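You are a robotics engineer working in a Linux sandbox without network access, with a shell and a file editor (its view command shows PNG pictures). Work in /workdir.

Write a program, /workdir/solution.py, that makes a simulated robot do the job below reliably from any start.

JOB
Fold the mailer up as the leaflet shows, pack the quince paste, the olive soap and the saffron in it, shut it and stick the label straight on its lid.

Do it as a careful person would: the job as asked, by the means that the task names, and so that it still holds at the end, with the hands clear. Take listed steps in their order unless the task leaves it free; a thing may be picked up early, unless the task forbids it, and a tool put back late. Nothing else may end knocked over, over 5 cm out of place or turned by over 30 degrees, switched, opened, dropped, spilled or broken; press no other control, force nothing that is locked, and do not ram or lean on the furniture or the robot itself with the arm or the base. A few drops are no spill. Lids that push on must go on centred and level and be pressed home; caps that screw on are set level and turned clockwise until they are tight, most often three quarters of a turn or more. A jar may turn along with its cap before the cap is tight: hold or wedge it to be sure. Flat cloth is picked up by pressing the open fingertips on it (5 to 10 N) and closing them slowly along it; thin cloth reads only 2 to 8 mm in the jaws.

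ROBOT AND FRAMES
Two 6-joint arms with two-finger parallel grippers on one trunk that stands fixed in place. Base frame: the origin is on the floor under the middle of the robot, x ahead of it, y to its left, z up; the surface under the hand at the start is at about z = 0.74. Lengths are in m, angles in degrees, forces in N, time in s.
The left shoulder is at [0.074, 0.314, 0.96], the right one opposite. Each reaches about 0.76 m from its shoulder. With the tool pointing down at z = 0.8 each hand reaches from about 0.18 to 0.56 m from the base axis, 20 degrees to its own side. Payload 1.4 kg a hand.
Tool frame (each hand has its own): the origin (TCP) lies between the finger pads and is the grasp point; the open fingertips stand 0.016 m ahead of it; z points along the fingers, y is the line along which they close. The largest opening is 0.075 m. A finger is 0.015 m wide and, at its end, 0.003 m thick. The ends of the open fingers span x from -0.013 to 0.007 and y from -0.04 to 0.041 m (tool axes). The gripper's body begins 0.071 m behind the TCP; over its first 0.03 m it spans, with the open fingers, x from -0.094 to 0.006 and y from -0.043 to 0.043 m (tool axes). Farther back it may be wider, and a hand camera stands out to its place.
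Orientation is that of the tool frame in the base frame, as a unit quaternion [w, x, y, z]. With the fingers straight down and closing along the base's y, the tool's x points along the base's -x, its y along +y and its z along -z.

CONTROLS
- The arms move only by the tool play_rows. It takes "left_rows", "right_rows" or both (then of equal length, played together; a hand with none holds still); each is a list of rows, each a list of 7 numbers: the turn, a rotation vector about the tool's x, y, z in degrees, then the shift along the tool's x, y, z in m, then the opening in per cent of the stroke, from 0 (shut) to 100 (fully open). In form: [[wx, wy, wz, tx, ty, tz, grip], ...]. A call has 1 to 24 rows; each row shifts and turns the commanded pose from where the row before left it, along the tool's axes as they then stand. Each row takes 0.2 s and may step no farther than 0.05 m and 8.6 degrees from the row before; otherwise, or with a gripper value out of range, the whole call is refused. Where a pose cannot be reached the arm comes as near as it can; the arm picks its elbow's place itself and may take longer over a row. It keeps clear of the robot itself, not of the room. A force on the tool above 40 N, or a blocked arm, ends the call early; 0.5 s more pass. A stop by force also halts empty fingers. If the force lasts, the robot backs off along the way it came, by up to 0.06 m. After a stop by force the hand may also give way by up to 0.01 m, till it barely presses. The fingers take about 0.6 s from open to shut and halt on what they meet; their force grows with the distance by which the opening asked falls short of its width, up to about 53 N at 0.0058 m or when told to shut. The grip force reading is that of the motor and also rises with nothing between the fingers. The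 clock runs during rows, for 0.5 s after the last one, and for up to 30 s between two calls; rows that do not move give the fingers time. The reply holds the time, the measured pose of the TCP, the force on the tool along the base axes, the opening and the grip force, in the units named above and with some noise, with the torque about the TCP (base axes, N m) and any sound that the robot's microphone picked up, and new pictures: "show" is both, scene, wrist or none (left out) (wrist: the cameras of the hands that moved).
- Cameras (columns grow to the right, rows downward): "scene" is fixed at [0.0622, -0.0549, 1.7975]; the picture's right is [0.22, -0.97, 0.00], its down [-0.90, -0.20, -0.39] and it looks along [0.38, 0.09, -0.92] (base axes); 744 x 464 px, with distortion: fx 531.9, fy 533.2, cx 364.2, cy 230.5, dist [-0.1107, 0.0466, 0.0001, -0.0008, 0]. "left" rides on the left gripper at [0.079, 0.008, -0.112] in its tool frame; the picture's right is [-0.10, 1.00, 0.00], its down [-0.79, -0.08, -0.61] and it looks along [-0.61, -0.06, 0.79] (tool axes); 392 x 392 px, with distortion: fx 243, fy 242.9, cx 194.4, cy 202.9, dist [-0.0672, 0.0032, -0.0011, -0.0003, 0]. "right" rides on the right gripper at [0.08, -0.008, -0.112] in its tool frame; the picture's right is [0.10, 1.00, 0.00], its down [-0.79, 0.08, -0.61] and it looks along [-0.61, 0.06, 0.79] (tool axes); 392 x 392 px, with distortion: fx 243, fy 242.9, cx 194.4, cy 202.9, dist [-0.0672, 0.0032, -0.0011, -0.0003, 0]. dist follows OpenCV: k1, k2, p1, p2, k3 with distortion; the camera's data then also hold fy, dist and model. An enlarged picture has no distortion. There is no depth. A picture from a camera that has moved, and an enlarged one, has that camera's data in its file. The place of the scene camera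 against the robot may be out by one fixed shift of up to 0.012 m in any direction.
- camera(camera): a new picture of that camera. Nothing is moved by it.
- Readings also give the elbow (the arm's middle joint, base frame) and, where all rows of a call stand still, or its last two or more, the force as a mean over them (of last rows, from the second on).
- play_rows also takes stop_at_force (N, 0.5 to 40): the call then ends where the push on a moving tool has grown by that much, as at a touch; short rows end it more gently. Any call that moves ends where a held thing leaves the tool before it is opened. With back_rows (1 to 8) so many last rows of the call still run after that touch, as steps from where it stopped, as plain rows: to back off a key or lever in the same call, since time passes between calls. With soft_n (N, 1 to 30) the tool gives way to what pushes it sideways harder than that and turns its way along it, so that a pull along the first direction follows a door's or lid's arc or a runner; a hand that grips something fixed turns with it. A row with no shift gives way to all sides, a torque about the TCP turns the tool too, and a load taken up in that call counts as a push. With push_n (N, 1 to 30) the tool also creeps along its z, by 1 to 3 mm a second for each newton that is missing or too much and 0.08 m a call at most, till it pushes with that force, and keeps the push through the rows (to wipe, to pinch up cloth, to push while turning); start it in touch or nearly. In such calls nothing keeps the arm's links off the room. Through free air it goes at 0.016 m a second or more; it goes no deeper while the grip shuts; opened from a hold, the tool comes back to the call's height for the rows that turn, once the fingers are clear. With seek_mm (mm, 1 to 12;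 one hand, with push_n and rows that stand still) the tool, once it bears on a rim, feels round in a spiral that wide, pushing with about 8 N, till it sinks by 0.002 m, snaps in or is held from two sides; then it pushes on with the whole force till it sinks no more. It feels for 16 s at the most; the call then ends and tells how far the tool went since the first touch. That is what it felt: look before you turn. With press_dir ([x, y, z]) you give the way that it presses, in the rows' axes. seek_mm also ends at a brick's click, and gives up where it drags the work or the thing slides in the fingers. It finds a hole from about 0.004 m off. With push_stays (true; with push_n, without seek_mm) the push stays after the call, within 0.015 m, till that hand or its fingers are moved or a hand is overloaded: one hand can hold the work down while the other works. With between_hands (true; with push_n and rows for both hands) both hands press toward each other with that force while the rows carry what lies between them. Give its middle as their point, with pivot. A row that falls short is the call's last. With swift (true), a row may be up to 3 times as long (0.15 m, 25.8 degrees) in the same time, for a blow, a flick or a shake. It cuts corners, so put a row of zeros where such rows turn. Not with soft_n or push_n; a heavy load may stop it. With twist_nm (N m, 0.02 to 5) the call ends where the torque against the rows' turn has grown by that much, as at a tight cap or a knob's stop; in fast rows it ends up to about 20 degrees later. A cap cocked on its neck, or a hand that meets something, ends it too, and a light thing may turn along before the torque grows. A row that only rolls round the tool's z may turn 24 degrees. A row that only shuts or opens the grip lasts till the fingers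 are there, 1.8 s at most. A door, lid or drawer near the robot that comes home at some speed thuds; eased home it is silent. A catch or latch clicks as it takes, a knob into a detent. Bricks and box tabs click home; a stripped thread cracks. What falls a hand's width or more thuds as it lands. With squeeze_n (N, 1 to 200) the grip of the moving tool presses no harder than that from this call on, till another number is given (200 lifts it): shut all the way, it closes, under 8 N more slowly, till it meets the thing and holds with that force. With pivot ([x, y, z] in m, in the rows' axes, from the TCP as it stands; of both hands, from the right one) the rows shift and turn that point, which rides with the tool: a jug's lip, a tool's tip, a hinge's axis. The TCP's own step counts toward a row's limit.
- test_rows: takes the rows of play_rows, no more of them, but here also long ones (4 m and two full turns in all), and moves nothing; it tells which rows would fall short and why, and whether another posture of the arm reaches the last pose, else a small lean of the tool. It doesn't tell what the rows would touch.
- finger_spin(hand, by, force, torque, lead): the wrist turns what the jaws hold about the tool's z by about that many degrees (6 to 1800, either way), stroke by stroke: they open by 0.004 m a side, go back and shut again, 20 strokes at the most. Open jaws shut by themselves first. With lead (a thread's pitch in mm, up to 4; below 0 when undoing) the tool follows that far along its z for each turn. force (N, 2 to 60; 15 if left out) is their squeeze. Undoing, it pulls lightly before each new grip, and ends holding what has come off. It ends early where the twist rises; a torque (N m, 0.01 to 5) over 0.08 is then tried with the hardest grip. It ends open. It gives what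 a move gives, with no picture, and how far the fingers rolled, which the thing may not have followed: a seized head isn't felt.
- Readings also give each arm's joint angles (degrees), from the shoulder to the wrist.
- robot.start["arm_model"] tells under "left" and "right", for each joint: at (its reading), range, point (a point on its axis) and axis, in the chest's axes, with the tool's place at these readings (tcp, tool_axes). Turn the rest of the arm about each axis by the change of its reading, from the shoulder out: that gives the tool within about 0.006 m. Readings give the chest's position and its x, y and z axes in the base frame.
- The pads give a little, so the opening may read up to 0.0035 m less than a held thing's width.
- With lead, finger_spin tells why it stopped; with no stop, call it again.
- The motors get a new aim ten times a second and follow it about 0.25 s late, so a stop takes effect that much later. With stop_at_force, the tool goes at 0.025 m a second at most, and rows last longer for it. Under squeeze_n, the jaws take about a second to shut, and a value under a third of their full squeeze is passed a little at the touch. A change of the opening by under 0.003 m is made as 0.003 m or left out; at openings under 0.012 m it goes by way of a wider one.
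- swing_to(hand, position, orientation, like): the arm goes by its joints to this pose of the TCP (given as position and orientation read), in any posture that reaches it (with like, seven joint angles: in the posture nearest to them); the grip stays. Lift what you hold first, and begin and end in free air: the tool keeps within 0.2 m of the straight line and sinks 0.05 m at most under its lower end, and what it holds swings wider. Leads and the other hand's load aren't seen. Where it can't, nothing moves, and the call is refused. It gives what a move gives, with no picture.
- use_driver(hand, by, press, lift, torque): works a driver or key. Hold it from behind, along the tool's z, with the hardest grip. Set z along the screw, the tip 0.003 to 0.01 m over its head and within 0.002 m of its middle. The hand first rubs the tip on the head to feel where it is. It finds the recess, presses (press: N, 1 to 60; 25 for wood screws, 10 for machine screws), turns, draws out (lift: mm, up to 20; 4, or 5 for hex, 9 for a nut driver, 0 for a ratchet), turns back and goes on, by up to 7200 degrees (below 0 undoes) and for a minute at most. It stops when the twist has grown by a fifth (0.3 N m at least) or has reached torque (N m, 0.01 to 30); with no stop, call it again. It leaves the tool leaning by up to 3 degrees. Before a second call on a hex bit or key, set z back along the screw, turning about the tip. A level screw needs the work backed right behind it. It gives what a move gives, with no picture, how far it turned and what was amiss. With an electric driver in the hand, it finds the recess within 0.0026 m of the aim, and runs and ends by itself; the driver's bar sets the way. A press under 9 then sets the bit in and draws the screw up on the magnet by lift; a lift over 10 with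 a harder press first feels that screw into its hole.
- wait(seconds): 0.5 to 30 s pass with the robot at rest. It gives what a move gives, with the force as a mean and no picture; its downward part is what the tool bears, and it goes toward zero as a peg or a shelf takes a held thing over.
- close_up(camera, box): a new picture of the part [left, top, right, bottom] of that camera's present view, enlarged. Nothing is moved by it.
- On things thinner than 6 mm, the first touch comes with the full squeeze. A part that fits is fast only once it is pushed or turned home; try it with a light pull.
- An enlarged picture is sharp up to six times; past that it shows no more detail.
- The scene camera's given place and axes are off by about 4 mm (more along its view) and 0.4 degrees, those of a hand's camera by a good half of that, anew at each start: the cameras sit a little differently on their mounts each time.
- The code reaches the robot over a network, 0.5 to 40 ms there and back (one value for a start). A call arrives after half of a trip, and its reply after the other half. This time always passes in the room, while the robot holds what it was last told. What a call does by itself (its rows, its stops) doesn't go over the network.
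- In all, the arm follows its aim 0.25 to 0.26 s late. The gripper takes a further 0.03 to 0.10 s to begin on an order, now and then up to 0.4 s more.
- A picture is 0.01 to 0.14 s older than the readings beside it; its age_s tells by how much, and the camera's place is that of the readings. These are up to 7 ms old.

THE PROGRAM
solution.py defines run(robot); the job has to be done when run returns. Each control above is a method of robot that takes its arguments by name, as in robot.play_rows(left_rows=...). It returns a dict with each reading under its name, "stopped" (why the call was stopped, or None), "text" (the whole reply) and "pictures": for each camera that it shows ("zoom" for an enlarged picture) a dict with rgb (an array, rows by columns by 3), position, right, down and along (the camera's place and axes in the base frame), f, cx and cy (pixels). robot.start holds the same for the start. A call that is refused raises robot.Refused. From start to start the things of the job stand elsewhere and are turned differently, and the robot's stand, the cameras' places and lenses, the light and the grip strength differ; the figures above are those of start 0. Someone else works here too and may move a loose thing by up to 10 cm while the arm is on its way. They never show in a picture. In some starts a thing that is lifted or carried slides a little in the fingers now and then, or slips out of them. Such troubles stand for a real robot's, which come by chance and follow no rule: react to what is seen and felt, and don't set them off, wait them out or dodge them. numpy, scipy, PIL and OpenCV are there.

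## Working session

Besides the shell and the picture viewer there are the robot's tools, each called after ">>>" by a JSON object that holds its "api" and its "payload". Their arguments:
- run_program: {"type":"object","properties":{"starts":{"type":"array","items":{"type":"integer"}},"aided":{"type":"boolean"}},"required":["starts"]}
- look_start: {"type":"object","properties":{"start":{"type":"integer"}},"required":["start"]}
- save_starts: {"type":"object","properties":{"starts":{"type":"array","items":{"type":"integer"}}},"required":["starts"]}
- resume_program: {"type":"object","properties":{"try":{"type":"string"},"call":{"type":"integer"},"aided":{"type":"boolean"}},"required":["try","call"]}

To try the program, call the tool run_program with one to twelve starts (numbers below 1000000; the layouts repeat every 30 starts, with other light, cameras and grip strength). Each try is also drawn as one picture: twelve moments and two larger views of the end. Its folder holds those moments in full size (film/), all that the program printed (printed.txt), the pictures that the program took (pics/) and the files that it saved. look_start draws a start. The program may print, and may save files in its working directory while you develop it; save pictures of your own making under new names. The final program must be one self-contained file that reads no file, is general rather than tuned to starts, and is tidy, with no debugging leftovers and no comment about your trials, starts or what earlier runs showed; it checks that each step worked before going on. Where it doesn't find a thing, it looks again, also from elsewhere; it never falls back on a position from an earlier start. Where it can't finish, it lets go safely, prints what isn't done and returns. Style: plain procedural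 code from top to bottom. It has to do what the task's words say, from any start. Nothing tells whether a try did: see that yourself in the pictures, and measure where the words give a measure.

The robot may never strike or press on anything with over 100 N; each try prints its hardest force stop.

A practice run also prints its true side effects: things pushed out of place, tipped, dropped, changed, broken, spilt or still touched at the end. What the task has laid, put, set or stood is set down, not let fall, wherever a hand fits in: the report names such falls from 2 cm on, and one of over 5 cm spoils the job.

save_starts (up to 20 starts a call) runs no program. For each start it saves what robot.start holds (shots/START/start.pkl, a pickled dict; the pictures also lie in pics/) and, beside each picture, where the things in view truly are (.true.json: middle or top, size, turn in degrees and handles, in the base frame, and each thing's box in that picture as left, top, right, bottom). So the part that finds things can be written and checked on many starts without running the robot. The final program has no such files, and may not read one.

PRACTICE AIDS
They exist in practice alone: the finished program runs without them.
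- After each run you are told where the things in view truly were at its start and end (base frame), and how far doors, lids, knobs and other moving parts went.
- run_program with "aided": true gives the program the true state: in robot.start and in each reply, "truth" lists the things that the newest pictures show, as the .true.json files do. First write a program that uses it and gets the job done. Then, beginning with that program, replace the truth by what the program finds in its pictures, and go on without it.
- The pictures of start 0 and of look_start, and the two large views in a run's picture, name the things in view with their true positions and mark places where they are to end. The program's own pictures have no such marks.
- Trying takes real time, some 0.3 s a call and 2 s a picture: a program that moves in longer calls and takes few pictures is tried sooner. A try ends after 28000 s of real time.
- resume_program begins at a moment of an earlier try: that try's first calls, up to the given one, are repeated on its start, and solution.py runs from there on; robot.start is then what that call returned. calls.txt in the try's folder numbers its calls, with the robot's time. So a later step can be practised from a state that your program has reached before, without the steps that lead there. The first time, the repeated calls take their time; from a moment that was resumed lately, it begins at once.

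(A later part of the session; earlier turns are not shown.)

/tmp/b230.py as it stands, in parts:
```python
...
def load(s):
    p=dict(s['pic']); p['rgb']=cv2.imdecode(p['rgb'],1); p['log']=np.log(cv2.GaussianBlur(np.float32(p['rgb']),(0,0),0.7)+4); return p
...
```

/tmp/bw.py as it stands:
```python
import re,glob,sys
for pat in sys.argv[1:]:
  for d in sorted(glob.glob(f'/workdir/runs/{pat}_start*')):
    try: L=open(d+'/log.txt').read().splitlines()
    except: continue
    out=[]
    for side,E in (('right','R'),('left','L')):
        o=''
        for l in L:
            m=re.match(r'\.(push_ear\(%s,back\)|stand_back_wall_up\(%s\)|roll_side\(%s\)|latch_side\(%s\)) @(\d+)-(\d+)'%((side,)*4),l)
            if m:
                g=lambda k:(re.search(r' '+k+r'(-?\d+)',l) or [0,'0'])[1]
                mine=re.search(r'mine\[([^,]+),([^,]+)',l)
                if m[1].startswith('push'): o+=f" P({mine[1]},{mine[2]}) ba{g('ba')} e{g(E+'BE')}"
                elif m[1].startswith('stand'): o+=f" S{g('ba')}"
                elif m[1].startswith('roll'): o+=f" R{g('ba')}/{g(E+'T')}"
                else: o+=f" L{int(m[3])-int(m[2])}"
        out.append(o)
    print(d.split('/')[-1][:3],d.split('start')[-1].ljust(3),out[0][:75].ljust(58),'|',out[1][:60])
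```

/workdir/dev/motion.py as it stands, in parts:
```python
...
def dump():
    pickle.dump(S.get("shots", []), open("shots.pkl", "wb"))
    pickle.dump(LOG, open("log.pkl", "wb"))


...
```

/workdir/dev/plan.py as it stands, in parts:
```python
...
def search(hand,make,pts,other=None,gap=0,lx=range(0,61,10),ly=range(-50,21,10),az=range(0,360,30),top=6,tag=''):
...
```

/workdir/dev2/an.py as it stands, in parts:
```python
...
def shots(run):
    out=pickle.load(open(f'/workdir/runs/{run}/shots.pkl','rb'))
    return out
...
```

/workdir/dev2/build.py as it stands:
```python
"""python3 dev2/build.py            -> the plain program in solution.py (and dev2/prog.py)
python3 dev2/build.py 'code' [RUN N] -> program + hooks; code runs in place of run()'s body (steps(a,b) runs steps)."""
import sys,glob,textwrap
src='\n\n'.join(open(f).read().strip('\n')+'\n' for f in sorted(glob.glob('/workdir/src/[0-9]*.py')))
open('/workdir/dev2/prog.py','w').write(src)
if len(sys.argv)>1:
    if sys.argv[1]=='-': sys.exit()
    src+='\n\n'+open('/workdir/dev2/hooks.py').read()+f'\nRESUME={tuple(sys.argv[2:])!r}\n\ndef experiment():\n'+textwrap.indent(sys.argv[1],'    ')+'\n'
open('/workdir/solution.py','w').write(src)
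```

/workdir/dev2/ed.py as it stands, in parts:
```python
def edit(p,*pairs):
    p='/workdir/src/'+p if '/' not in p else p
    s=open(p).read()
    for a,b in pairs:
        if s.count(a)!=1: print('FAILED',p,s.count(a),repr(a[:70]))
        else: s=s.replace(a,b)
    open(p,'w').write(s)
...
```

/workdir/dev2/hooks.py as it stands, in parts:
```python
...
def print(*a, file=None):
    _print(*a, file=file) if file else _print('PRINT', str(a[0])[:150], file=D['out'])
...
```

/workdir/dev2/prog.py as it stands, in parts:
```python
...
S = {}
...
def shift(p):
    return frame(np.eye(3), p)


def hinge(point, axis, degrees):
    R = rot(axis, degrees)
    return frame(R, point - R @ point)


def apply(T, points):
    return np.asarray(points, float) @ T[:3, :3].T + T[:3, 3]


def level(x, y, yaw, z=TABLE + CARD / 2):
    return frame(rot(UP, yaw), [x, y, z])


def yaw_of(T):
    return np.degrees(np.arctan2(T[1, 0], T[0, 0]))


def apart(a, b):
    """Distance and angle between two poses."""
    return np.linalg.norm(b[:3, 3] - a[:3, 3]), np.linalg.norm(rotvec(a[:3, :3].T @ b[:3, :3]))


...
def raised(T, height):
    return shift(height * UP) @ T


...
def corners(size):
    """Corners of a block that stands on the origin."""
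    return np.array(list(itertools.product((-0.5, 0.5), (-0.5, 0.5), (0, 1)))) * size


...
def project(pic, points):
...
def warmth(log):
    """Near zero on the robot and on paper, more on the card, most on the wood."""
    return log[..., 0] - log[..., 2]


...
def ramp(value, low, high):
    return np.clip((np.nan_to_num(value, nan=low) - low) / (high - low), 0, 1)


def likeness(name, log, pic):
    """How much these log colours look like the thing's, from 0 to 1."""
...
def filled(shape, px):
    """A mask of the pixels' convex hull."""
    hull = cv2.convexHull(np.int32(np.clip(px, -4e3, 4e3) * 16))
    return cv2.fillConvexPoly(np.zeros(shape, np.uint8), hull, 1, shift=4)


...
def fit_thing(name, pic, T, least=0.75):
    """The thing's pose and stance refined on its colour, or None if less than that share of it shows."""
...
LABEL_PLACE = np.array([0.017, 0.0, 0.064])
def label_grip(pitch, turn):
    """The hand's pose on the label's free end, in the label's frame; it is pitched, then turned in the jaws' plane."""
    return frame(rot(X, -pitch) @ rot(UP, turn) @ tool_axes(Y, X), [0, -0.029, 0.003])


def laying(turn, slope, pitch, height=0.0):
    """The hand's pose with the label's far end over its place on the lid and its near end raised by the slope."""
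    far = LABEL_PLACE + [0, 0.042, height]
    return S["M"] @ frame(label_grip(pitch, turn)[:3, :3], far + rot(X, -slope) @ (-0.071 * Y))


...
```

```bash
cd /workdir; for r in runs/132_start*; do grep -E " (lower_lid|press_lid):" $r/calls_log.txt | grep -v '!!' | head -3 | sed -E "s/ mine\S+//; s/ [0-9]+s ([a-z_]+):[0-9]+/ \1/; s/ ba[0-9]+ fr/ fr/; s/ LBE.*LW/ LW/; s/ RBE.*RW/ RW/; s/ fr.* li/ li/; s/ RW[0-9]+//" | cut -c1-150 | sed "s|^|$(basename $r | cut -c15-) |" ; done; python3 /tmp/bw.py 132
```

```text
 983 lower_lid |l p[-9,-15,112] e[-2,2,4] F[-2,2,4] g47/3 |M(411,103,-88.9) t0 li41 tu115
 985 lower_lid |l p[-9,-21,81] e[-1,1,-2] F[0,-2,6] g50/2 |M(415,103,-89.9) t0 li68 tu111
 987 lower_lid |l p[-12,-36,80] e[-5,5,7] F[1,-1,0] g44 |M(415,103,-89.9) t0 li82 tu97
 1082 lower_lid |l p[-10,-13,114] e[-2,4,5] F[-1,1,4] g46/3 |M(411,102,-90.1) t0 li41 tu115
 1084 lower_lid |l p[-8,-20,82] e[-1,2,-1] F[0,0,5] g50/2 |M(416,101,-90.1) t0 li67 tu110
 1086 lower_lid |l p[-13,-39,70] e[-5,2,-2] F[1,-2,6] g45 |M(414,102,-90.1) t0 li91 tu88
 1046 lower_lid |l p[-8,-12,117] e[0,4,9] F[-1,1,5] g46/2 |M(411,98,-88.6) t0 li38 tu115
 1048 lower_lid |l p[-8,-20,83] e[0,2,0] F[-2,-3,5] g52 |M(418,97,-88.6) t0 li67 tu105
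 1050 lower_lid |l p[-6,-25,92] e[2,16,19] F[1,1,0] g42 |M(413,98,-87.6) t0 li68 tu105
 960 lower_lid |l p[-10,-14,116] e[-2,3,7] F[-1,1,5] g46/3 |M(410,103,-89.1) t0 li40 tu115
 962 lower_lid |l p[-9,-20,82] e[-1,2,-1] F[0,-1,6] g51/2 |M(414,103,-89.1) t0 li67 tu112
 964 lower_lid |l p[-10,-31,82] e[-2,9,9] F[0,1,0] g44 |M(410,103,-89.1) t0 li80 tu98
 979 lower_lid |l p[-11,-9,119] e[-3,8,10] F[-1,1,5] g46/4 |M(417,103,-86.4) t0 li36 tu115
 981 lower_lid |l p[-8,-17,83] e[-1,5,1] F[-1,-1,6] g51/3 |M(422,102,-86.4) t0 li65 tu108
 983 lower_lid |l p[-11,-30,84] e[-3,10,12] F[0,-2,2] g43 |M(414,103,-86.4) t0 li74 tu102
 1029 lower_lid |l p[-11,-13,116] e[-4,4,7] F[-3,1,5] g46/4 |M(412,99,-90.0) t0 li39 tu115
 1031 lower_lid |l p[-9,-19,83] e[-1,3,1] F[-1,-1,6] g51/3 |M(416,98,-90.0) t0 li65 tu110
 1033 lower_lid |l p[-11,-33,85] e[-3,7,12] F[1,-2,3] g43 |M(413,98,-90.0) t0 li74 tu102
 1118 lower_lid |l p[-10,-11,117] e[-2,6,9] F[-1,2,6] g47/3 |M(410,103,-90.0) t0 li37 tu115
 1120 lower_lid |l p[-8,-20,83] e[0,2,0] F[-1,-1,3] g50 |M(414,103,-90.0) t0 li66 tu108
 1122 lower_lid |l p[-10,-27,87] e[-2,13,15] F[0,0,0] g43 |M(408,105,-90.0) t0 li74 tu102
 1048 lower_lid |l p[-11,-14,112] e[-3,3,4] F[-2,0,6] g46/4 |M(410,103,-88.5) t0 li42 tu115
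 1050 lower_lid |l p[-10,-22,80] e[-3,0,-2] F[-2,-2,7] g50 |M(415,103,-89.5) t0 li70 tu104
 1052 lower_lid |l p[-11,-27,85] e[-4,13,12] F[-1,-1,0] g44 |M(415,103,-89.5) t0 li75 tu102
 1024 lower_lid |l p[-11,-12,114] e[-3,4,6] F[-2,1,5] g46/4 |M(409,103,-90.4) t0 li39 tu115
 1026 lower_lid |l p[-9,-18,84] e[-2,4,1] F[-1,0,8] g51/4 |M(411,102,-90.4) t0 li61 tu115
 1028 lower_lid |l p[-9,-24,90] e[-1,16,17] F[0,0,1] g42 |M(410,103,-89.4) t0 li68 tu105
 1038 lower_lid |l p[-8,-13,116] e[0,4,8] F[1,2,4] g46/3 |M(411,102,-89.4) t0 li39 tu115
 1040 lower_lid |l p[-7,-20,82] e[1,2,-1] F[0,0,5] g52/2 |M(417,101,-89.4) t0 li68 tu106
 1042 lower_lid |l p[-11,-37,69] e[-4,3,-4] F[-1,-4,6] g42 |M(416,101,-89.4) t0 li91 tu88
 951 lower_lid |l p[-7,-11,119] e[0,6,10] F[-2,0,6] g48/3 |M(413,98,-89.8) t0 li36 tu115
 953 lower_lid |l p[-7,-22,84] e[1,0,1] F[-1,-1,5] g51 |M(418,98,-89.8) t0 li67 tu105
 955 lower_lid |l p[-7,-25,92] e[1,15,19] F[0,-1,0] g42 |M(414,99,-88.8) t0 li68 tu104
 1020 lower_lid |l p[-8,-13,115] e[-1,3,7] F[-1,1,5] g47/2 |M(411,100,-89.3) t0 li39 tu115
 1022 lower_lid |l p[-7,-21,82] e[0,1,-1] F[-1,-1,5] g51/3 |M(417,99,-89.3) t0 li68 tu106
 1024 lower_lid |l p[-11,-35,82] e[-4,6,9] F[0,0,0] g43 |M(414,100,-89.3) t0 li80 tu98
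132 256  P(0.2,-0.6) ba81 e92 S89 R88/99 L21                       |  P(-2.4,0.3) ba89 e86 S89 R89/99 L35
132 257  P(0.4,-0.8) ba81 e93 S90 R89/99 L31                       |  P(-0.7,0.6) ba88 e92 S89 R89/99 L37
132 258  P(-0.3,-0.3) ba80 e90 S89 R88/99 L33                      |  P(-2.3,-0.8) ba89 e86 S89 R89/99 L33
132 260  P(0.2,-1.0) ba80 e91 S89 R89/98 L33                       |  P(-1.0,-0.0) ba89 e89 S89 R89/99 L45
132 261  P(-0.8,-0.3) ba80 e95 S89 R88/99 L21                      |  P(-0.6,1.7) ba89 e88 S89 R89/99 L41
132 262  P(-0.4,-1.5) ba80 e93 S89 R88/99 L41                      |  P(-1.7,-1.2) ba89 e89 S89 R89/99 L43
132 263  P(0.7,-1.1) ba80 e93 S90 R89/99 L37                       |  P(0.3,0.3) ba89 e87 S89 R89/99 L51
132 264  P(-0.3,-0.5) ba80 e93 S90 R88/99 L35                      |  P(-1.7,-3.5) ba89 e86 S90 R90/99 L49
132 265  P(1.4,-1.6) ba81 e91 S90 R89/99 L29                       |  P(-2.7,0.2) ba88 e87 S89 R89/99 L29
132 266  P(1.3,-1.2) ba80 e93 S90 R89/99 L41                       |  P(-0.1,0.0) ba89 e90 S89 R89/99 L37
132 267  P(-0.3,-0.8) ba80 e93 S90 R89/99 L27                      |  P(-0.7,-1.6) ba89 e88 S89 R89/99 L43
132 268  P(1.5,0.3) ba81 e92 S90 R89/99 L29                        |  P(0.7,1.8) ba88 e92 S89 R89/99 L33
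```

View /tmp/x.png

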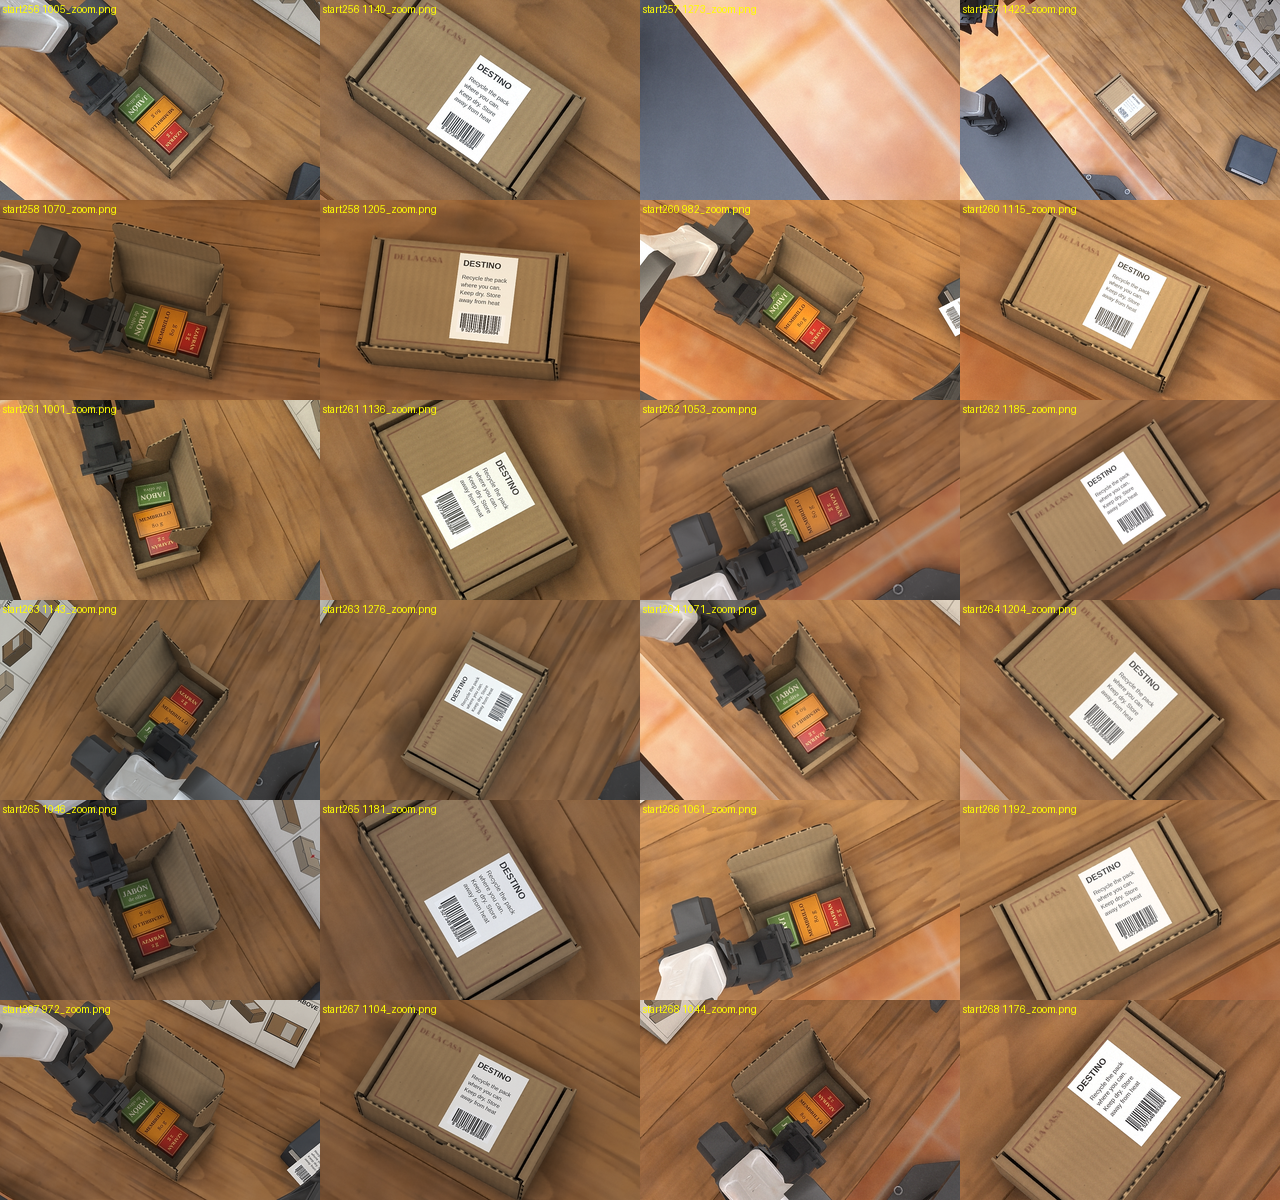

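```bash
cd /workdir; ls runs/132_start257/pics | grep png | sort -n | awk -F_ '$1>1095 && $1<1215' | tr '\n' ' '; grep -n "def fit_thing" -B75 -A48 src/3_vision.py src/5_goods.py | cut -d- -f3- | head -190
```

```text
1104_right.png 1105_zoom.png 1110_right.png 1111_zoom.png 1152_left.png 1154_right.png 1155_zoom.png 1158_zoom.png 1159_zoom.png 1160_zoom.png 1183_zoom.png 1184_zoom.png def ramp(value, low, high):
    return np.clip((np.nan_to_num(value, nan=low) - low) / (high - low), 0, 1)


def likeness(name, log, pic):
    """How much these log colours look like the thing's, from 0 to 1."""
    wood = pic["log"][::4, ::4][warmth(pic["log"][::4, ::4]) > 0.55]
    wood = np.median(wood, axis=0) if len(wood) else np.array([5.0, 4.65, 4.2])
    red, yellow, light = log[..., 0] - log[..., 1], log[..., 1] - log[..., 2], log[..., 0] - wood[0]
    if name == "quince paste":
        return ramp(yellow - wood[1] + wood[2], 0.15, 0.3) * ramp(red, 0.2, 0.3) * ramp(light, -0.9, -0.6)
    if name == "olive soap":
        return ramp(yellow - red, 0.25, 0.4) * ramp(-red, -0.1, 0.0) * ramp(light, -1.8, -1.4)
    if name == "saffron":
        return ramp(red - yellow, 0.1, 0.3) * ramp(red, 0.35, 0.45) * ramp(light, -1.4, -1.0)
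    grey = ramp(-warmth(log), -0.4, -0.25)
    return grey * (ramp(light, -0.1, 0.15) if name == "label" else ramp(-light, 0.1, 0.4))


def filled(shape, px):
    """A mask of the pixels' convex hull."""
    hull = cv2.convexHull(np.int32(np.clip(px, -4e3, 4e3) * 16))
    return cv2.fillConvexPoly(np.zeros(shape, np.uint8), hull, 1, shift=4)


def arms_in(pic, count, thickness):
    """A mask of where so many links of each arm, from the shoulder on, may stand in a scene picture."""
    mask, block = np.zeros(pic["log"].shape[:2], np.uint8), corners(thickness) - thickness / 2 * UP
    for points in pic["arms"]:
        for a, b in zip(points[:count], points[1:]):
            mask |= filled(mask.shape, project(pic, np.vstack([a + block, b + block])))
    return mask


def climb(score, x, steps, rounds):
    """Raises score(x) by trying each number up and down by its step, and halves the steps `rounds` times."""
    x, best = np.array(x, float), score(x)
    for scale in 0.5 ** np.arange(rounds):
        for _ in range(8):
            before = best
            for move in np.vstack([np.diag(steps), -np.diag(steps)]) * scale:
                if (value := score(x + move)) > best:
                    x, best = x + move, value
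            if best == before:
                break
    return x, best


def stances(name):
    """The thing's length, width and height as it lies flat and, for a carton, as it stands on a side or an end."""
    a, b, c = SIZES[name]
    return [(a, b, c), (a, c, b), (b, c, a)] if name in CARTONS else [(a, b, c)]


def match_thing(name, pic, centre, reach, cell=0.003):
    """The thing's likeliest pose within reach of centre, or None."""
    log, grid = from_above(pic, centre, reach + 0.12, HEIGHTS[name] + 0.8 * SIZES[name][2], cell)
    like = cv2.morphologyEx(np.float32(likeness(name, log, pic)), cv2.MORPH_CLOSE, np.ones((3, 3)))
    best, found, n = 0.25, None, round(0.12 / cell)
    for yaw in range(0, 360 if name == "label" else 180, 12):
        def mask(thing, T=np.eye(4)):
            return filled((2 * n + 1,) * 2, apply(level(0, 0, yaw) @ T, corners(SIZES[thing]))[:, :2] / cell + n)
        inside = mask(name)
        ring = cv2.dilate(inside, np.ones((11, 11), np.uint8)) - cv2.dilate(inside, np.ones((5, 5), np.uint8))
        score = cv2.matchTemplate(like, np.float32(inside / inside.sum() - 1.5 * ring / ring.sum()), cv2.TM_CCORR)
        if name == "label":
            dark = mask("feeder", FEEDER) * (1 - inside) - 0.3 * ring * (1 - mask("feeder", FEEDER))
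            dark = np.float32(dark / np.maximum(dark, 0).sum())
            score *= cv2.matchTemplate(np.float32(likeness("feeder", log, pic)), dark, cv2.TM_CCORR).clip(0)
        _, peak, _, (col, row) = cv2.minMaxLoc(score)
        if peak > best:
            best, found = peak, level(*grid[row + n, col + n, :2], yaw, HEIGHTS[name])
    return found


src/3_vision.py:340:def fit_thing(name, pic, T, least=0.75):
    """The thing's pose and stance refined on its colour, or None if less than that share of it shows."""
    width = int(np.ptp(project(pic, apply(T, corners(SIZES[name]))), axis=0).max() / 10) | 1
    like = cv2.morphologyEx(np.float32(likeness(name, pic["log"], pic)), cv2.MORPH_CLOSE, np.ones((width, width)))

    def pixels(x, size):
        return project(pic, apply(T @ level(*x, 0), corners(size)))

    def cover(x, size):
        mask = filled(like.shape, pixels(x, size))
        return (cv2.mean(like, mask)[0] - 0.45) * cv2.countNonZero(mask) * (1 if size == SIZES[name] else 0.92)
    fits = [(*climb(lambda x: cover(x, size), (0, 0, turn), (0.004, 0.004, 5), 5), size) for size in stances(name)
            for turn in ((0,) if size == SIZES[name] else (0, 90))]
    x, _, size = max(fits, key=lambda fit: fit[1])
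    px, T = pixels(x, size), T @ level(*x, 0)
    whole = np.all((px > -2) & (px < np.add(like.shape[::-1], 2))) and cv2.mean(like, filled(like.shape, px))[0] > least
    return (T, size) if whole and (name in CARTONS or stands_out(name, pic, T)) else None


def stands_out(name, pic, T, times=3):
    """Whether so many times more of the thing's colour shows at T than beside it; glare may wash out its top."""
    like = likeness(name, pic["log"], pic)
    near, far = (filled(like.shape, project(pic, apply(T, corners(np.add(SIZES[name], (margin, margin, 0))))))
                 for margin in (0.014, 0.05))
    return like[near > 0].sum() > max(0.05 * near.sum(), times * like[far > near].sum())


def unmistakable(name, pic, T, size):
    """Whether the thing lies flat and alone and shows print on its top, as furniture of its colour does not."""
    top = corners(np.multiply(size, (0.6, 0.6, 0))) + size[2] * UP
    green = pic["log"][filled(pic["log"].shape[:2], project(pic, apply(T, top))) > 0, 1]
    return size == SIZES[name] and green.std() > 0.04 and stands_out(name, pic, T, 16)


def look_from_above(name, centre, reach):
    """The thing's pose and stance if the scene camera leaves no doubt of them, and the likeliest place for it."""
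    area = apply(shift([*centre, TABLE]), corners([2 * reach, 2 * reach, 0.08]))
    T = match_thing(name, scene_of(area, 0), centre, reach)
    if T is None:
        return None, []
    pic = scene_of(apply(T, corners(SIZES[name])), 0.04)
    seen = fit_thing(name, pic, T)
    return seen if seen and unmistakable(name, pic, *seen) else None, [T[:2, 3]]


def look_with(hand, name, centre, reach):
    """The thing's pose and stance if the hand's camera leaves no doubt of them or shows them twice, else None."""
    found = seen = None
    for lean in ((0.1, 0.0), (0.1, 0.4), (0.45, 0.0)):
```

```bash
cd /workdir; cat > /tmp/t.py <<'E'
import sys,pickle; sys.path.insert(0,'/workdir/dev2')
import numpy as np, cv2
import prog as P
from prog import *
sh=pickle.load(open('runs/132_start257/shots.pkl','rb'))
ims=[]
for s in sh:
    if 1095<s['n']<1215:
        print(s['n'],s['fn'][-3:],s['pic']['camera'])
        if s['fn'][-1]!='see' and 'stick_label' in s['fn']:
            im=cv2.imdecode(s['pic']['rgb'],1)[...,::-1]; ims.append(cv2.resize(im,(400,300)))
cv2.imwrite('/tmp/x.png',np.vstack([np.hstack((ims+[ims[0]*0]*6)[k:k+3]) for k in (0,3)]))
E
python3 /tmp/t.py; grep -n "^def snapshot" -A22 src/3_vision.py; grep -n "^def warmth" -A4 src/3_vision.py; grep -n "^def scene_of" -A22 src/3_vision.py
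```

```text
1096 ['shut_lid', 'see', 'see'] right
1097 ['see', 'see', 'scene_of'] scene
1100 ['stick_label', 'label_near', 'scene_of'] scene
1101 ['find', 'look_from_above', 'scene_of'] scene
1102 ['find', 'look_from_above', 'scene_of'] scene
1125 ['take_label', 'label_near', 'scene_of'] scene
1126 ['undoing_slip', 'label_near', 'scene_of'] scene
1179 ['stick_label', 'label_near', 'scene_of'] scene
1183 ['attempt', 'traced', 'stick_label'] left
1186 ['attempt', 'traced', 'scene_of'] scene
1204 ['take_stock', 'see', 'see'] left
1206 ['take_stock', 'see', 'see'] right
1207 ['see', 'see', 'scene_of'] scene
1210 ['stick_label', 'label_near', 'scene_of'] scene
1211 ['find', 'look_from_above', 'scene_of'] scene
1212 ['find', 'look_from_above', 'scene_of'] scene
1213 ['find', 'look_from_above', 'scene_of'] scene
33:def snapshot(camera, box=None):
34-    """A new picture with its log colours, its camera put where the calibration says it stands."""
35-    if box is None:
36-        pause(1)
37-        pic = call("camera", camera=camera)["pictures"][camera]
38-    else:
39-        pic = call("close_up", camera=camera, box=[float(v) for v in box])["pictures"]["zoom"]
40-    pic = {**pic, "log": np.log(cv2.GaussianBlur(np.float32(pic["rgb"]), (0, 0), 0.7) + 4), "camera": camera}
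41-    if camera == "scene":
42-        return placed({**pic, "arms": [links(hand) for hand in HANDS]}, S["scene"]["correction"] @ camera_frame(pic))
43-    pic.update(read=read_joints(camera), mount=np.linalg.inv(read_pose(camera) @ TIP) @ camera_frame(pic))
44-    return placed(pic, pose(camera) @ pic["mount"] @ small_move(S[camera]["errors"][9:]))
45-
46-
47-def blocks_view(hand):
48-    """Whether the arm is parked between the scene camera and the place of work."""
49-    eye, forearm = S["scene"]["position"], np.linspace(*links(hand)[2:4], 8)
50-    clear = np.linalg.norm(np.cross(forearm - eye, unit(np.array([0.41, 0.1, TABLE]) - eye)), axis=1).min()
51-    return clear < 0.16 and apart(aimed(hand), parked(hand))[0] < 0.05
52-
53-
54-def scene_of(points, margin=0.02):
55-    """An enlarged scene picture that holds these points; a parked arm that blocks the view is swung aside for it."""
86:def warmth(log):
87-    """Near zero on the robot and on paper, more on the card, most on the wood."""
88-    return log[..., 0] - log[..., 2]
89-
90-
54:def scene_of(points, margin=0.02):
55-    """An enlarged scene picture that holds these points; a parked arm that blocks the view is swung aside for it."""
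56-    whole = placed(S["scene"], S["scene"]["correction"] @ camera_frame(S["scene"]))
57-    px = project(whole, points)
58-    size = np.array(whole["rgb"].shape[1::-1], float)
59-    half = size / 2 * np.clip(((np.ptp(px, axis=0) + 2 * margin * whole["f"]) / size).max(), 1 / 6, 1)
60-    middle = np.clip((px.min(0) + px.max(0)) / 2, half, size - half)
61-    blocking = [hand for hand in HANDS if blocks_view(hand)]
62-    for hand in blocking:
63-        fly(hand, hinge(shoulder(hand), UP, -75 * SIGN[hand]) @ parked(hand), hold=1)
64-    pic = snapshot("scene", np.r_[middle - half, middle + half])
65-    for hand in blocking:
66-        fly(hand, parked(hand), hold=1)
67-    return pic
68-
69-
70-def sample(image, px):
71-    px = np.asarray(px, np.float32)
72-    rows = px.reshape(-1, px.shape[-2], 2)
73-    values = cv2.remap(image, rows[..., 0], rows[..., 1], cv2.INTER_LINEAR, borderValue=(np.nan,) * 3)
74-    return values.reshape(px.shape[:-1] + image.shape[2:])
75-
76-
```

View /tmp/x.png

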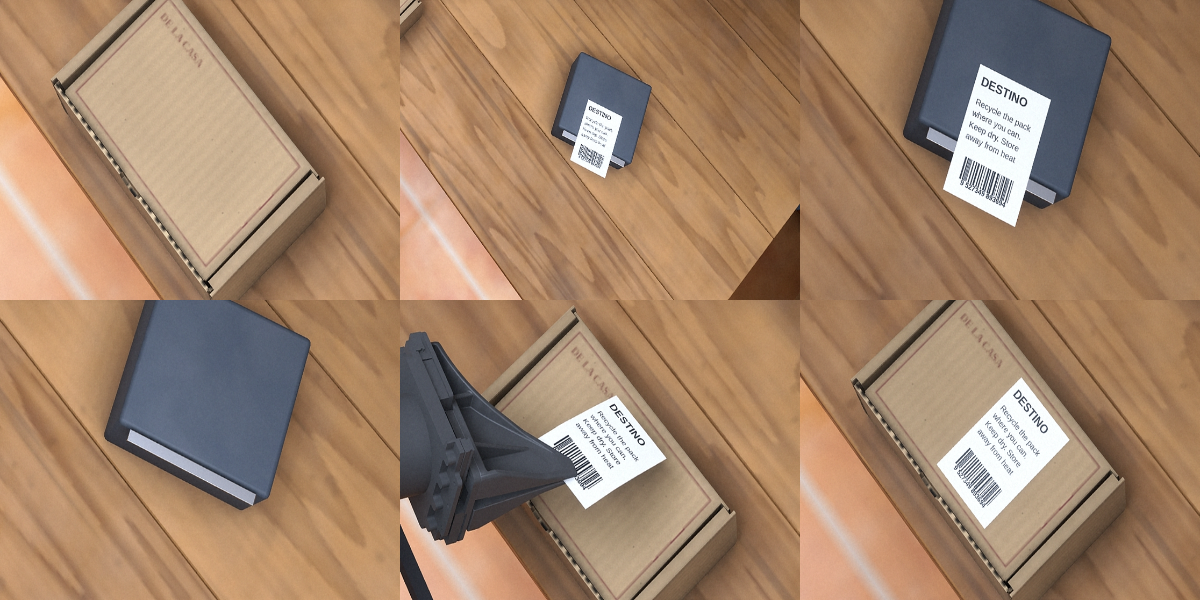

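```bash
cd /workdir; python3 dev2/build.py -; cat > /tmp/lab.py <<'E'
import sys,pickle,glob,os; sys.path.insert(0,'/workdir/dev2')
import numpy as np, cv2
from prog import *
if not os.path.exists('/tmp/lab.pkl'):
    out=[]
    for f in sorted(glob.glob('runs/1[0-3]?_start*/shots.pkl')):
        try: sh=pickle.load(open(f,'rb'))
        except Exception: continue
        out+=[(f[5:17],s) for s in sh if s['fn'][-3:]==['stick_label','label_near','scene_of'] or s['fn'][-1]=='stick_label']
    pickle.dump(out,open('/tmp/lab.pkl','wb'))
rows=[]
for name,s in pickle.load(open('/tmp/lab.pkl','rb')):
    pic=dict(s['pic']); pic['rgb']=cv2.imdecode(pic['rgb'],1); pic['log']=np.log(cv2.GaussianBlur(np.float32(pic['rgb']),(0,0),0.7)+4)
    place=s['M']@shift(LABEL_PLACE); t=s['truth'].get('label')
    on=t is not None and np.linalg.norm(np.array(t['centre'][:2])-place[:2,3])<0.05
    seen=fit_thing('label',pic,place,0.6)
    inner=filled(pic['log'].shape[:2],project(pic,apply(place,corners([.03,.06,0]))))>0
    lid=filled(pic['log'].shape[:2],project(pic,apply(s['M']@shift([-.04,0,.064]),corners([.04,.07,0]))))>0
    w=warmth(pic['log']); like=likeness('label',pic['log'],pic)
    rows.append((bool(on)!=bool(seen),like[lid].mean(),name,s['n'],pic['camera'],on,bool(seen),np.median(w[inner]),np.median(w[lid]),np.median(pic['log'][inner,2]-np.median(pic['log'][lid,2]))))
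print(len(rows),'wrong',sum(r[0] for r in rows))
for r in sorted(rows,reverse=True)[:14]: print([round(float(v),2) if isinstance(v,(np.floating,float)) else v for v in r])
on=np.array([r[7:] for r in rows if r[5]]); off=np.array([r[7:] for r in rows if not r[5]])
print('on ',np.percentile(on,[0,5,50,95,100],axis=0).T.round(2)); print('off',np.percentile(off,[0,5,50,95,100],axis=0).T.round(2))
E
python3 /tmp/lab.py
```

```text
Traceback (most recent call last):
  File "/tmp/lab.py", line 9, in <module>
    out+=[(f[5:17],s) for s in sh if s['fn'][-3:]==['stick_label','label_near','scene_of'] or s['fn'][-1]=='stick_label']
                                                                                              ~~~~~~~^^^^
IndexError: list index out of range
```

```bash
cd /workdir; sed -i "s/s\['fn'\]\[-1\]=='stick_label'/s['fn'][-1:]==['stick_label']/" /tmp/lab.py; python3 /tmp/lab.py
```

```text
213 wrong 8
[True, 0.49, '132_start257', 1183, 'left', np.True_, False, -0.01, 0.33, 0.45]
[True, 0.46, '115_start15/', 1324, 'scene', np.True_, False, -0.17, 0.31, 0.93]
[True, 0.46, '116_start15/', 1355, 'scene', np.True_, False, -0.17, 0.31, 0.93]
[True, 0.41, '132_start257', 1179, 'scene', np.True_, False, -0.02, 0.32, 0.65]
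[True, 0.41, '132_start257', 1210, 'scene', np.True_, False, -0.02, 0.32, 0.65]
[True, 0.41, '132_start257', 1290, 'scene', np.True_, False, -0.02, 0.32, 0.65]
[True, 0.19, '105_start15/', 1152, 'scene', np.True_, False, -0.19, 0.29, -0.3]
[True, 0.0, '105_start64/', 1080, 'scene', np.True_, False, 0.0, 0.45, 0.55]
[False, 0.49, '116_start15/', 1258, 'scene', np.False_, False, 0.3, 0.3, -0.02]
[False, 0.49, '115_start15/', 1229, 'scene', np.False_, False, 0.3, 0.3, -0.02]
[False, 0.47, '132_start257', 1100, 'scene', np.False_, False, 0.31, 0.31, 0.01]
[False, 0.31, '114_start259', 1240, 'scene', np.False_, False, 0.34, 0.34, -0.0]
[False, 0.28, '114_start229', 1218, 'scene', np.True_, True, -0.04, 0.35, 0.64]
[False, 0.27, '114_start229', 1141, 'scene', np.False_, False, 0.35, 0.35, -0.0]
on  [[-0.19 -0.07  0.    0.09  0.16]
 [ 0.29  0.33  0.5   0.65  0.72]
 [-0.3   0.61  0.9   0.97  0.98]]
off [[-0.18  0.35  0.51  0.65  0.72]
 [ 0.3   0.35  0.51  0.65  0.72]
 [-0.35 -0.02  0.    0.01  0.02]]
```

```bash
cd /workdir; cat >> /tmp/lab.py <<'E'
if len(sys.argv)>1:
  R=[]
  for name,s in pickle.load(open('/tmp/lab.pkl','rb')):
    pic=dict(s['pic']); pic['rgb']=cv2.imdecode(pic['rgb'],1); pic['log']=np.log(cv2.GaussianBlur(np.float32(pic['rgb']),(0,0),0.7)+4)
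    place=s['M']@shift(LABEL_PLACE); t=s['truth'].get('label')
    if not(t is not None and np.linalg.norm(np.array(t['centre'][:2])-place[:2,3])<0.05): continue
    inner=filled(pic['log'].shape[:2],project(pic,apply(place,corners([.03,.06,0]))))>0
    lid=filled(pic['log'].shape[:2],project(pic,apply(s['M']@shift([-.04,0,.064]),corners([.04,.07,0]))))>0
    wood=np.median(pic["log"][::4, ::4][warmth(pic["log"][::4, ::4]) > 0.55],axis=0)
    a,b=np.median(pic['log'][inner],axis=0),np.median(pic['log'][lid],axis=0)
    R.append((warmth(wood),warmth(a),warmth(b),warmth(a-wood),warmth(b-wood),(a-wood)[0],(b-wood)[0],(a-wood)[2],(b-wood)[2]))
  R=np.array(R); print('wood label lid | label-wood lid-wood | R label lid | B label lid'); print(np.percentile(R,[0,3,50,97,100],axis=0).round(2)); print(R[np.argsort(R[:,2])[:8]].round(2)); print(R[np.argsort(-R[:,1])[:4]].round(2))
E
python3 /tmp/lab.py 1 | tail -19; grep -n '"label"\|"feeder"' src/3_vision.py src/5_goods.py
```

```text
 [-0.35 -0.02  0.    0.01  0.02]]
wood label lid | label-wood lid-wood | R label lid | B label lid
[[ 0.59 -0.19  0.31 -0.91 -0.39 -0.79  0.02  0.01  0.27]
 [ 0.6  -0.1   0.32 -0.85 -0.33  0.25  0.06  0.95  0.29]
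 [ 0.76  0.    0.5  -0.75 -0.26  0.5   0.1   1.26  0.37]
 [ 0.95  0.1   0.68 -0.63 -0.2   0.61  0.22  1.37  0.52]
 [ 0.99  0.16  0.72 -0.62 -0.16  0.65  0.28  1.39  0.68]]
[[ 0.61 -0.17  0.31 -0.78 -0.3   0.54  0.09  1.32  0.39]
 [ 0.61 -0.19  0.31 -0.81 -0.3  -0.79  0.02  0.01  0.32]
 [ 0.61 -0.17  0.31 -0.78 -0.3   0.54  0.09  1.32  0.39]
 [ 0.6  -0.02  0.32 -0.62 -0.27  0.4   0.1   1.02  0.37]
 [ 0.6  -0.02  0.32 -0.62 -0.28  0.41  0.1   1.02  0.37]
 [ 0.6  -0.02  0.32 -0.62 -0.27  0.41  0.1   1.02  0.37]
 [ 0.72 -0.01  0.33 -0.73 -0.39  0.4   0.28  1.12  0.68]
 [ 0.59 -0.04  0.35 -0.63 -0.24  0.36  0.1   0.98  0.34]]
[[ 0.96  0.16  0.72 -0.79 -0.24  0.56  0.15  1.35  0.38]
 [ 0.96  0.14  0.69 -0.82 -0.28  0.53  0.09  1.35  0.37]
 [ 0.93  0.13  0.68 -0.8  -0.25  0.51  0.08  1.31  0.33]
 [ 0.99  0.11  0.69 -0.88 -0.3   0.49  0.13  1.37  0.43]]
src/3_vision.py:261:HEIGHTS = {**dict.fromkeys(CARTONS, TABLE), "label": TABLE + 0.075}
src/3_vision.py:281:    return grey * (ramp(light, -0.1, 0.15) if name == "label" else ramp(-light, 0.1, 0.4))
src/3_vision.py:324:    for yaw in range(0, 360 if name == "label" else 180, 12):
src/3_vision.py:330:        if name == "label":
src/3_vision.py:331:            dark = mask("feeder", FEEDER) * (1 - inside) - 0.3 * ring * (1 - mask("feeder", FEEDER))
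src/3_vision.py:333:            score *= cv2.matchTemplate(np.float32(likeness("feeder", log, pic)), dark, cv2.TM_CCORR).clip(0)
src/3_vision.py:417:    if name == "label":
src/3_vision.py:418:        S["things"]["feeder"] = seen[0] @ FEEDER, SIZES["feeder"]
src/5_goods.py:191:    find("label")
```

```bash
cd /workdir; cp dev2/prog.py /tmp/oldprog.py; cat > /tmp/e.py <<'E'
import sys; sys.path.insert(0,'/workdir/dev2')
from ed import *
edit('3_vision.py',('''    return grey * (ramp(light, -0.1, 0.15) if name == "label" else ramp(-light, 0.1, 0.4))
''','''    if name == "label":
        return grey * ramp(warmth(wood - log), 0.38, 0.48) * ramp(light, -0.1, 0.15)
    return grey * ramp(-light, 0.1, 0.4)
'''))
E
python3 /tmp/e.py; python3 dev2/build.py -; python3 /tmp/lab.py | head -8; cat > /tmp/lab2.py <<'E'
import sys,pickle,glob,os; sys.path.insert(0,'/workdir/dev2'); sys.path.insert(0,'/tmp')
import numpy as np, cv2
import prog as P, oldprog as O
rows=[]
for f in sorted(glob.glob('runs/1[1-3]?_start*/shots.pkl')):
    try: sh=pickle.load(open(f,'rb'))
    except Exception: continue
    for s in sh:
        t=s['truth'].get('label')
        if t is None or not('take_label' in s['fn'] or 'undoing_slip' in s['fn']): continue
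        pic=dict(s['pic']); pic['rgb']=cv2.imdecode(pic['rgb'],1); pic['log']=np.log(cv2.GaussianBlur(np.float32(pic['rgb']),(0,0),0.7)+4)
        a,b=O.likeness('label',pic['log'],pic),P.likeness('label',pic['log'],pic)
        strong=a>0.9
        if strong.sum()>300: rows.append((round(float(b[strong].mean()),3),f[5:17],s['n'],s['fn'][-2],pic['camera'],int(strong.sum())))
print(len(rows)); [print(r) for r in sorted(rows)[:8]]
E
python3 /tmp/lab2.py
```

```text
213 wrong 2
[True, 0.0, '105_start15/', 1152, 'scene', np.True_, False, -0.19, 0.29, -0.3]
[True, 0.0, '105_start64/', 1080, 'scene', np.True_, False, 0.0, 0.45, 0.55]
[False, 0.08, '132_start257', 1183, 'left', np.True_, True, -0.01, 0.33, 0.45]
[False, 0.05, '105_start95/', 1104, 'scene', np.True_, True, 0.11, 0.69, 0.94]
[False, 0.04, '116_start15/', 1361, 'left', np.True_, True, -0.04, 0.4, 0.76]
[False, 0.0, '105_start15/', 1095, 'scene', np.False_, False, -0.18, 0.3, -0.35]
[False, 0.0, '105_start64/', 1016, 'scene', np.False_, False, 0.45, 0.45, 0.01]
217
(0.574, '132_start257', 1291, 'look_from_above', 'scene', 3641)
(0.578, '132_start257', 1211, 'look_from_above', 'scene', 3638)
(0.74, '132_start257', 1212, 'look_from_above', 'scene', 11782)
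(0.749, '132_start257', 1292, 'look_from_above', 'scene', 11828)
(0.832, '132_start257', 1101, 'look_from_above', 'scene', 9300)
(0.857, '132_start257', 1223, 'find', 'left', 6537)
(0.869, '114_start259', 1241, 'look_from_above', 'scene', 10429)
(0.884, '132_start257', 1303, 'find', 'left', 7041)
```

```bash
cd /workdir; cat > /tmp/lab3.py <<'E'
import sys,pickle,glob,os,re; sys.path.insert(0,'/workdir/dev2')
import numpy as np, cv2
from prog import *
R=[]
for f in sorted(glob.glob('runs/1[1-3]?_start*/shots.pkl')):
    try: sh=pickle.load(open(f,'rb'))
    except Exception: continue
    log=open(f.replace('shots.pkl','log.txt')).read()
    m=re.search(r'press_label.*label\[(.*?)\]',log)
    if not m or int(f[5:8])<116: continue
    fin=[float(v) for v in m.group(1).split(',')]
    for s in sh:
        if 'undoing_slip' in s['fn']:
            pic=dict(s['pic']); pic['rgb']=cv2.imdecode(pic['rgb'],1); pic['log']=np.log(cv2.GaussianBlur(np.float32(pic['rgb']),(0,0),0.7)+4)
            S['M']=s['M']; T=s['tip']['right']
            turn=min((-15,0,-25,15),key=lambda t:apart(laying(t,30,30,0.05),T)[1])
            due=raised(T@np.linalg.inv(label_grip(0,turn))@hinge(-0.029*Y,X,-6),0.002)
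            flat=level(*due[:2,3],yaw_of(due)); seen=fit_thing('label',pic,due,0.55)
            sl=np.linalg.inv(flat)@seen[0] if seen else np.full((4,4),np.nan)
            fl=re.search(r'find\(label\).*off\[(.*?)\]',log).group(1)
            R.append((fin[1],f[5:17],turn,round(sl[0,3]*1000,1),round(sl[1,3]*1000,1),round(yaw_of(sl),1),fin,fl,np.round(pic['position'],2)))
for r in sorted(R,key=lambda r:r[0]): print(*r[1:])
E
python3 /tmp/lab3.py; grep -n '"label":' src/1_geometry.py; grep -E " (take_label|stay|lay_label|press|unpress):" runs/132_start256/calls_log.txt | tail -24 | sed -E 's/\|M.*//' | cut -c1-110
```

```text
132_start256 -15 3.3 -6.5 -0.0 [20.9, -8.4, -0.0] -3.1,-2.4,-0.3 [ 0.14 -0.08  1.78]
116_start234 -15 -1.5 2.6 1.5 [18.2, -7.3, 2.0] -0.8,-1.0,-0.3 [ 0.26 -0.67  1.46]
116_start96/ -15 -2.5 -1.2 -1.0 [17.9, -6.3, 0.0] -1.4,1.6,-0.4 [0.07 1.2  2.13]
121_start64/ -15 4.2 0.2 -3.3 [24.7, -5.7, -1.0] -1.6,-3.3,-0.8 [-0.02  0.72  1.51]
121_start234 -15 3.0 -0.4 0.3 [22.8, -5.2, 0.0] -0.8,-1.0,-0.3 [ 0.26 -0.67  1.46]
116_start64/ -15 8.0 2.8 -1.5 [22.9, -4.4, 1.0] -1.6,-3.3,-0.8 [-0.02  0.72  1.51]
121_start248 -15 -1.0 -4.3 -0.0 [19.9, -4.3, -1.0] -1.4,2.6,0.4 [ 0.01 -0.13  2.1 ]
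116_start230 -15 -2.5 1.0 -1.0 [10.9, -3.2, 1.0] 0.5,-1.2,-0.4 [-0.13  0.76  1.86]
116_start247 -15 -1.5 -1.2 -0.0 [19.0, -1.7, 0.0] -2.1,1.8,0.4 [0.2  0.1  1.79]
121_start244 -15 1.0 -1.2 0.5 [24.0, -1.4, 1.0] -0.5,-3.8,-0.6 [ 0.04 -0.07  2.09]
116_start242 -15 -1.3 0.2 0.8 [19.0, -1.3, 1.0] -2.1,-3.3,-1.0 [ 0.11 -0.08  2.13]
116_start15/ -15 -2.0 2.4 -1.5 [14.0, -1.2, 1.0] -0.3,-0.4,0.3 [0.17 0.71 1.52]
132_start261 -15 -4.2 -1.8 0.8 [16.0, -1.1, 1.0] -1.1,-2.1,-0.8 [ 0.31 -0.22  1.78]
121_start250 -15 2.7 1.4 -0.5 [22.0, -0.8, -1.0] -0.9,2.4,0.3 [0.05 0.15 2.13]
116_start241 -15 1.7 0.8 0.5 [22.0, -0.4, -0.0] 0.1,-3.1,-0.4 [ 0.1  -0.05  1.78]
132_start267 -15 2.2 2.6 1.3 [21.0, -0.4, 1.0] 0.6,-1.9,-0.9 [ 0.12 -0.08  1.74]
116_start245 0 -1.8 1.6 1.3 [20.0, -0.0, -0.0] -0.9,-2.4,0.3 [ 0.21 -0.22  1.76]
132_start263 -15 2.5 -0.8 -0.8 [22.0, -0.0, -0.0] -0.9,-1.6,-0.7 [0.22 0.3  1.77]
132_start264 -15 1.5 -0.4 1.0 [21.0, -0.0, 1.0] 0.1,-1.7,-0.7 [ 0.31 -0.13  1.81]
132_start266 -15 1.7 -2.0 -0.0 [21.0, -0.0, -0.0] -1.7,-0.6,-0.1 [0.15 0.13 1.8 ]
121_start243 -15 4.0 -0.2 -0.5 [24.0, 0.2, 0.0] -1.1,-2.6,-0.9 [0.27 0.41 1.8 ]
121_start249 -15 -3.2 4.8 0.8 [19.0, 0.7, 0.0] 0.4,-2.8,-0.1 [ 0.17 -0.14  1.71]
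121_start255 -15 0.5 5.3 -0.3 [21.1, 0.9, -1.0] -0.6,0.1,0.6 [ 0.06 -0.04  1.74]
132_start257 -15 0.5 0.2 0.3 [20.0, 1.0, -0.0] -1.2,1.1,-0.3 [ 0.26 -0.24  1.85]
132_start262 -15 -0.0 1.4 0.5 [19.0, 1.0, 1.0] 0.3,-2.0,-0.4 [0.27 0.11 1.88]
121_start252 -15 4.3 -1.2 -0.3 [27.1, 1.1, -1.0] -3.2,2.5,0.3 [ 0.34 -0.18  1.75]
132_start265 -15 2.5 0.6 0.5 [22.0, 1.6, -0.0] -1.6,0.1,-0.5 [ 0.21 -0.08  1.78]
116_start240 -15 10.5 9.7 0.5 [7.1, 1.8, 1.0] -2.4,-0.4,-0.1 [0.05 0.72 1.47]
132_start258 -15 -0.8 1.4 -0.0 [20.1, 2.3, -1.0] -1.8,-2.5,-0.3 [ 0.09 -0.05  1.76]
132_start260 -15 3.0 0.2 -0.5 [21.1, 2.3, -1.0] 0.6,-2.0,-0.6 [ 0.05 -0.04  2.1 ]
132_start268 -15 3.0 1.2 0.5 [23.0, 2.6, -0.0] -0.6,-0.7,-0.1 [0.2  0.26 1.78]
121_start253 -15 -2.5 2.8 -0.0 [18.0, 2.7, -0.0] -0.6,-0.5,0.2 [ 0.25 -0.11  1.87]
121_start251 -15 1.5 3.6 0.8 [25.0, 4.0, 0.0] 0.3,-1.8,0.2 [ 0.05 -0.13  2.1 ]
127:         "label": (0.056, 0.084, 0.0002), "feeder": (0.12, 0.118, 0.076)}
1013 1035s take_label:2070 |r p[351,-41,77] e[-1,3,1] F[0,-3,2] g34 
1015 1037s take_label:2070 |r p[350,-38,77] e[0,-1,0] F[0,-1,1] g34 
1017 1038s take_label:2070 |r p[350,-37,77] e[0,0,1] F[1,-3,1] g34 
1019 1038s take_label:2070 |r p[350,-37,76] e[0,0,-1] F[1,-2,2] g34 
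1021 1041s stay:488 |r p[349,-34,79] e[-1,4,2] F[0,-1,-1] g0/52 
1023 1045s take_label:2072 |r p[347,-27,135] e[0,1,4] F[-1,1,-2] g0/52 
1025 1046s take_label:2073 |r p[350,-38,190] e[0,-1,4] F[0,1,-2] g0/52 
1027 1050s take_label:2074 |r p[16,-21,151] e[-1,-2,1] F[5,-2,0] g0/52 
1031 1052s lay_label:2091 |r p[18,-20,137] e[1,-1,-2] F[1,0,1] g0/51 
1033 1053s lay_label:2091 |r p[18,-20,129] e[1,0,1] F[-1,-1,1] g0/52 
1035 1054s lay_label:2091 |r p[16,-20,124] e[-1,0,-1] F[-2,0,0] g0/52 
1037 1055s lay_label:2091 |r p[17,-20,118] e[0,0,1] F[0,0,0] g0/52 
1039 1056s lay_label:2091 |r p[18,-21,107] e[1,-1,0] F[6,-1,2] g0/52 
1041 1057s lay_label:2091 |r p[17,-21,93] e[0,0,-4] F[-6,1,-1] g0/52 
1043 1058s lay_label:2091 |r p[17,-23,92] e[0,2,3] F[-2,0,1] g0/52 
1045 1060s lay_label:2091 |r p[17,-27,79] e[0,0,0] F[-2,0,0] g0/52 
1047 1061s lay_label:2091 |r p[17,-28,75] e[0,0,1] F[1,0,1] g0/52 
1049 1066s press:1474 |l p[20,14,104] e[0,2,-4] F[-1,-7,0] g0/33 
1051 1067s press:1475 |l p[20,11,69] e[0,-1,2] F[1,5,12] g0/33 
1053 1068s lay_label:2094 |r p[19,-29,73] e[2,-1,-1] F[2,-1,1] g6 
1055 1070s lay_label:2095 |r p[20,-56,76] e[3,-1,-2] F[-4,1,-2] g6 
1057 1072s unpress:1485 |l p[-31,30,104] e[-1,-2,-3] F[0,-2,-1] g0/33 
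1059 1074s lay_label:2097 |r p[118,-39,135] e[1,-1,1] F[-5,1,-1] g6 
1061 1078s lay_label:2098 |r p[584,-196,232] e[2,1,4] F[2,2,2] g6 
```

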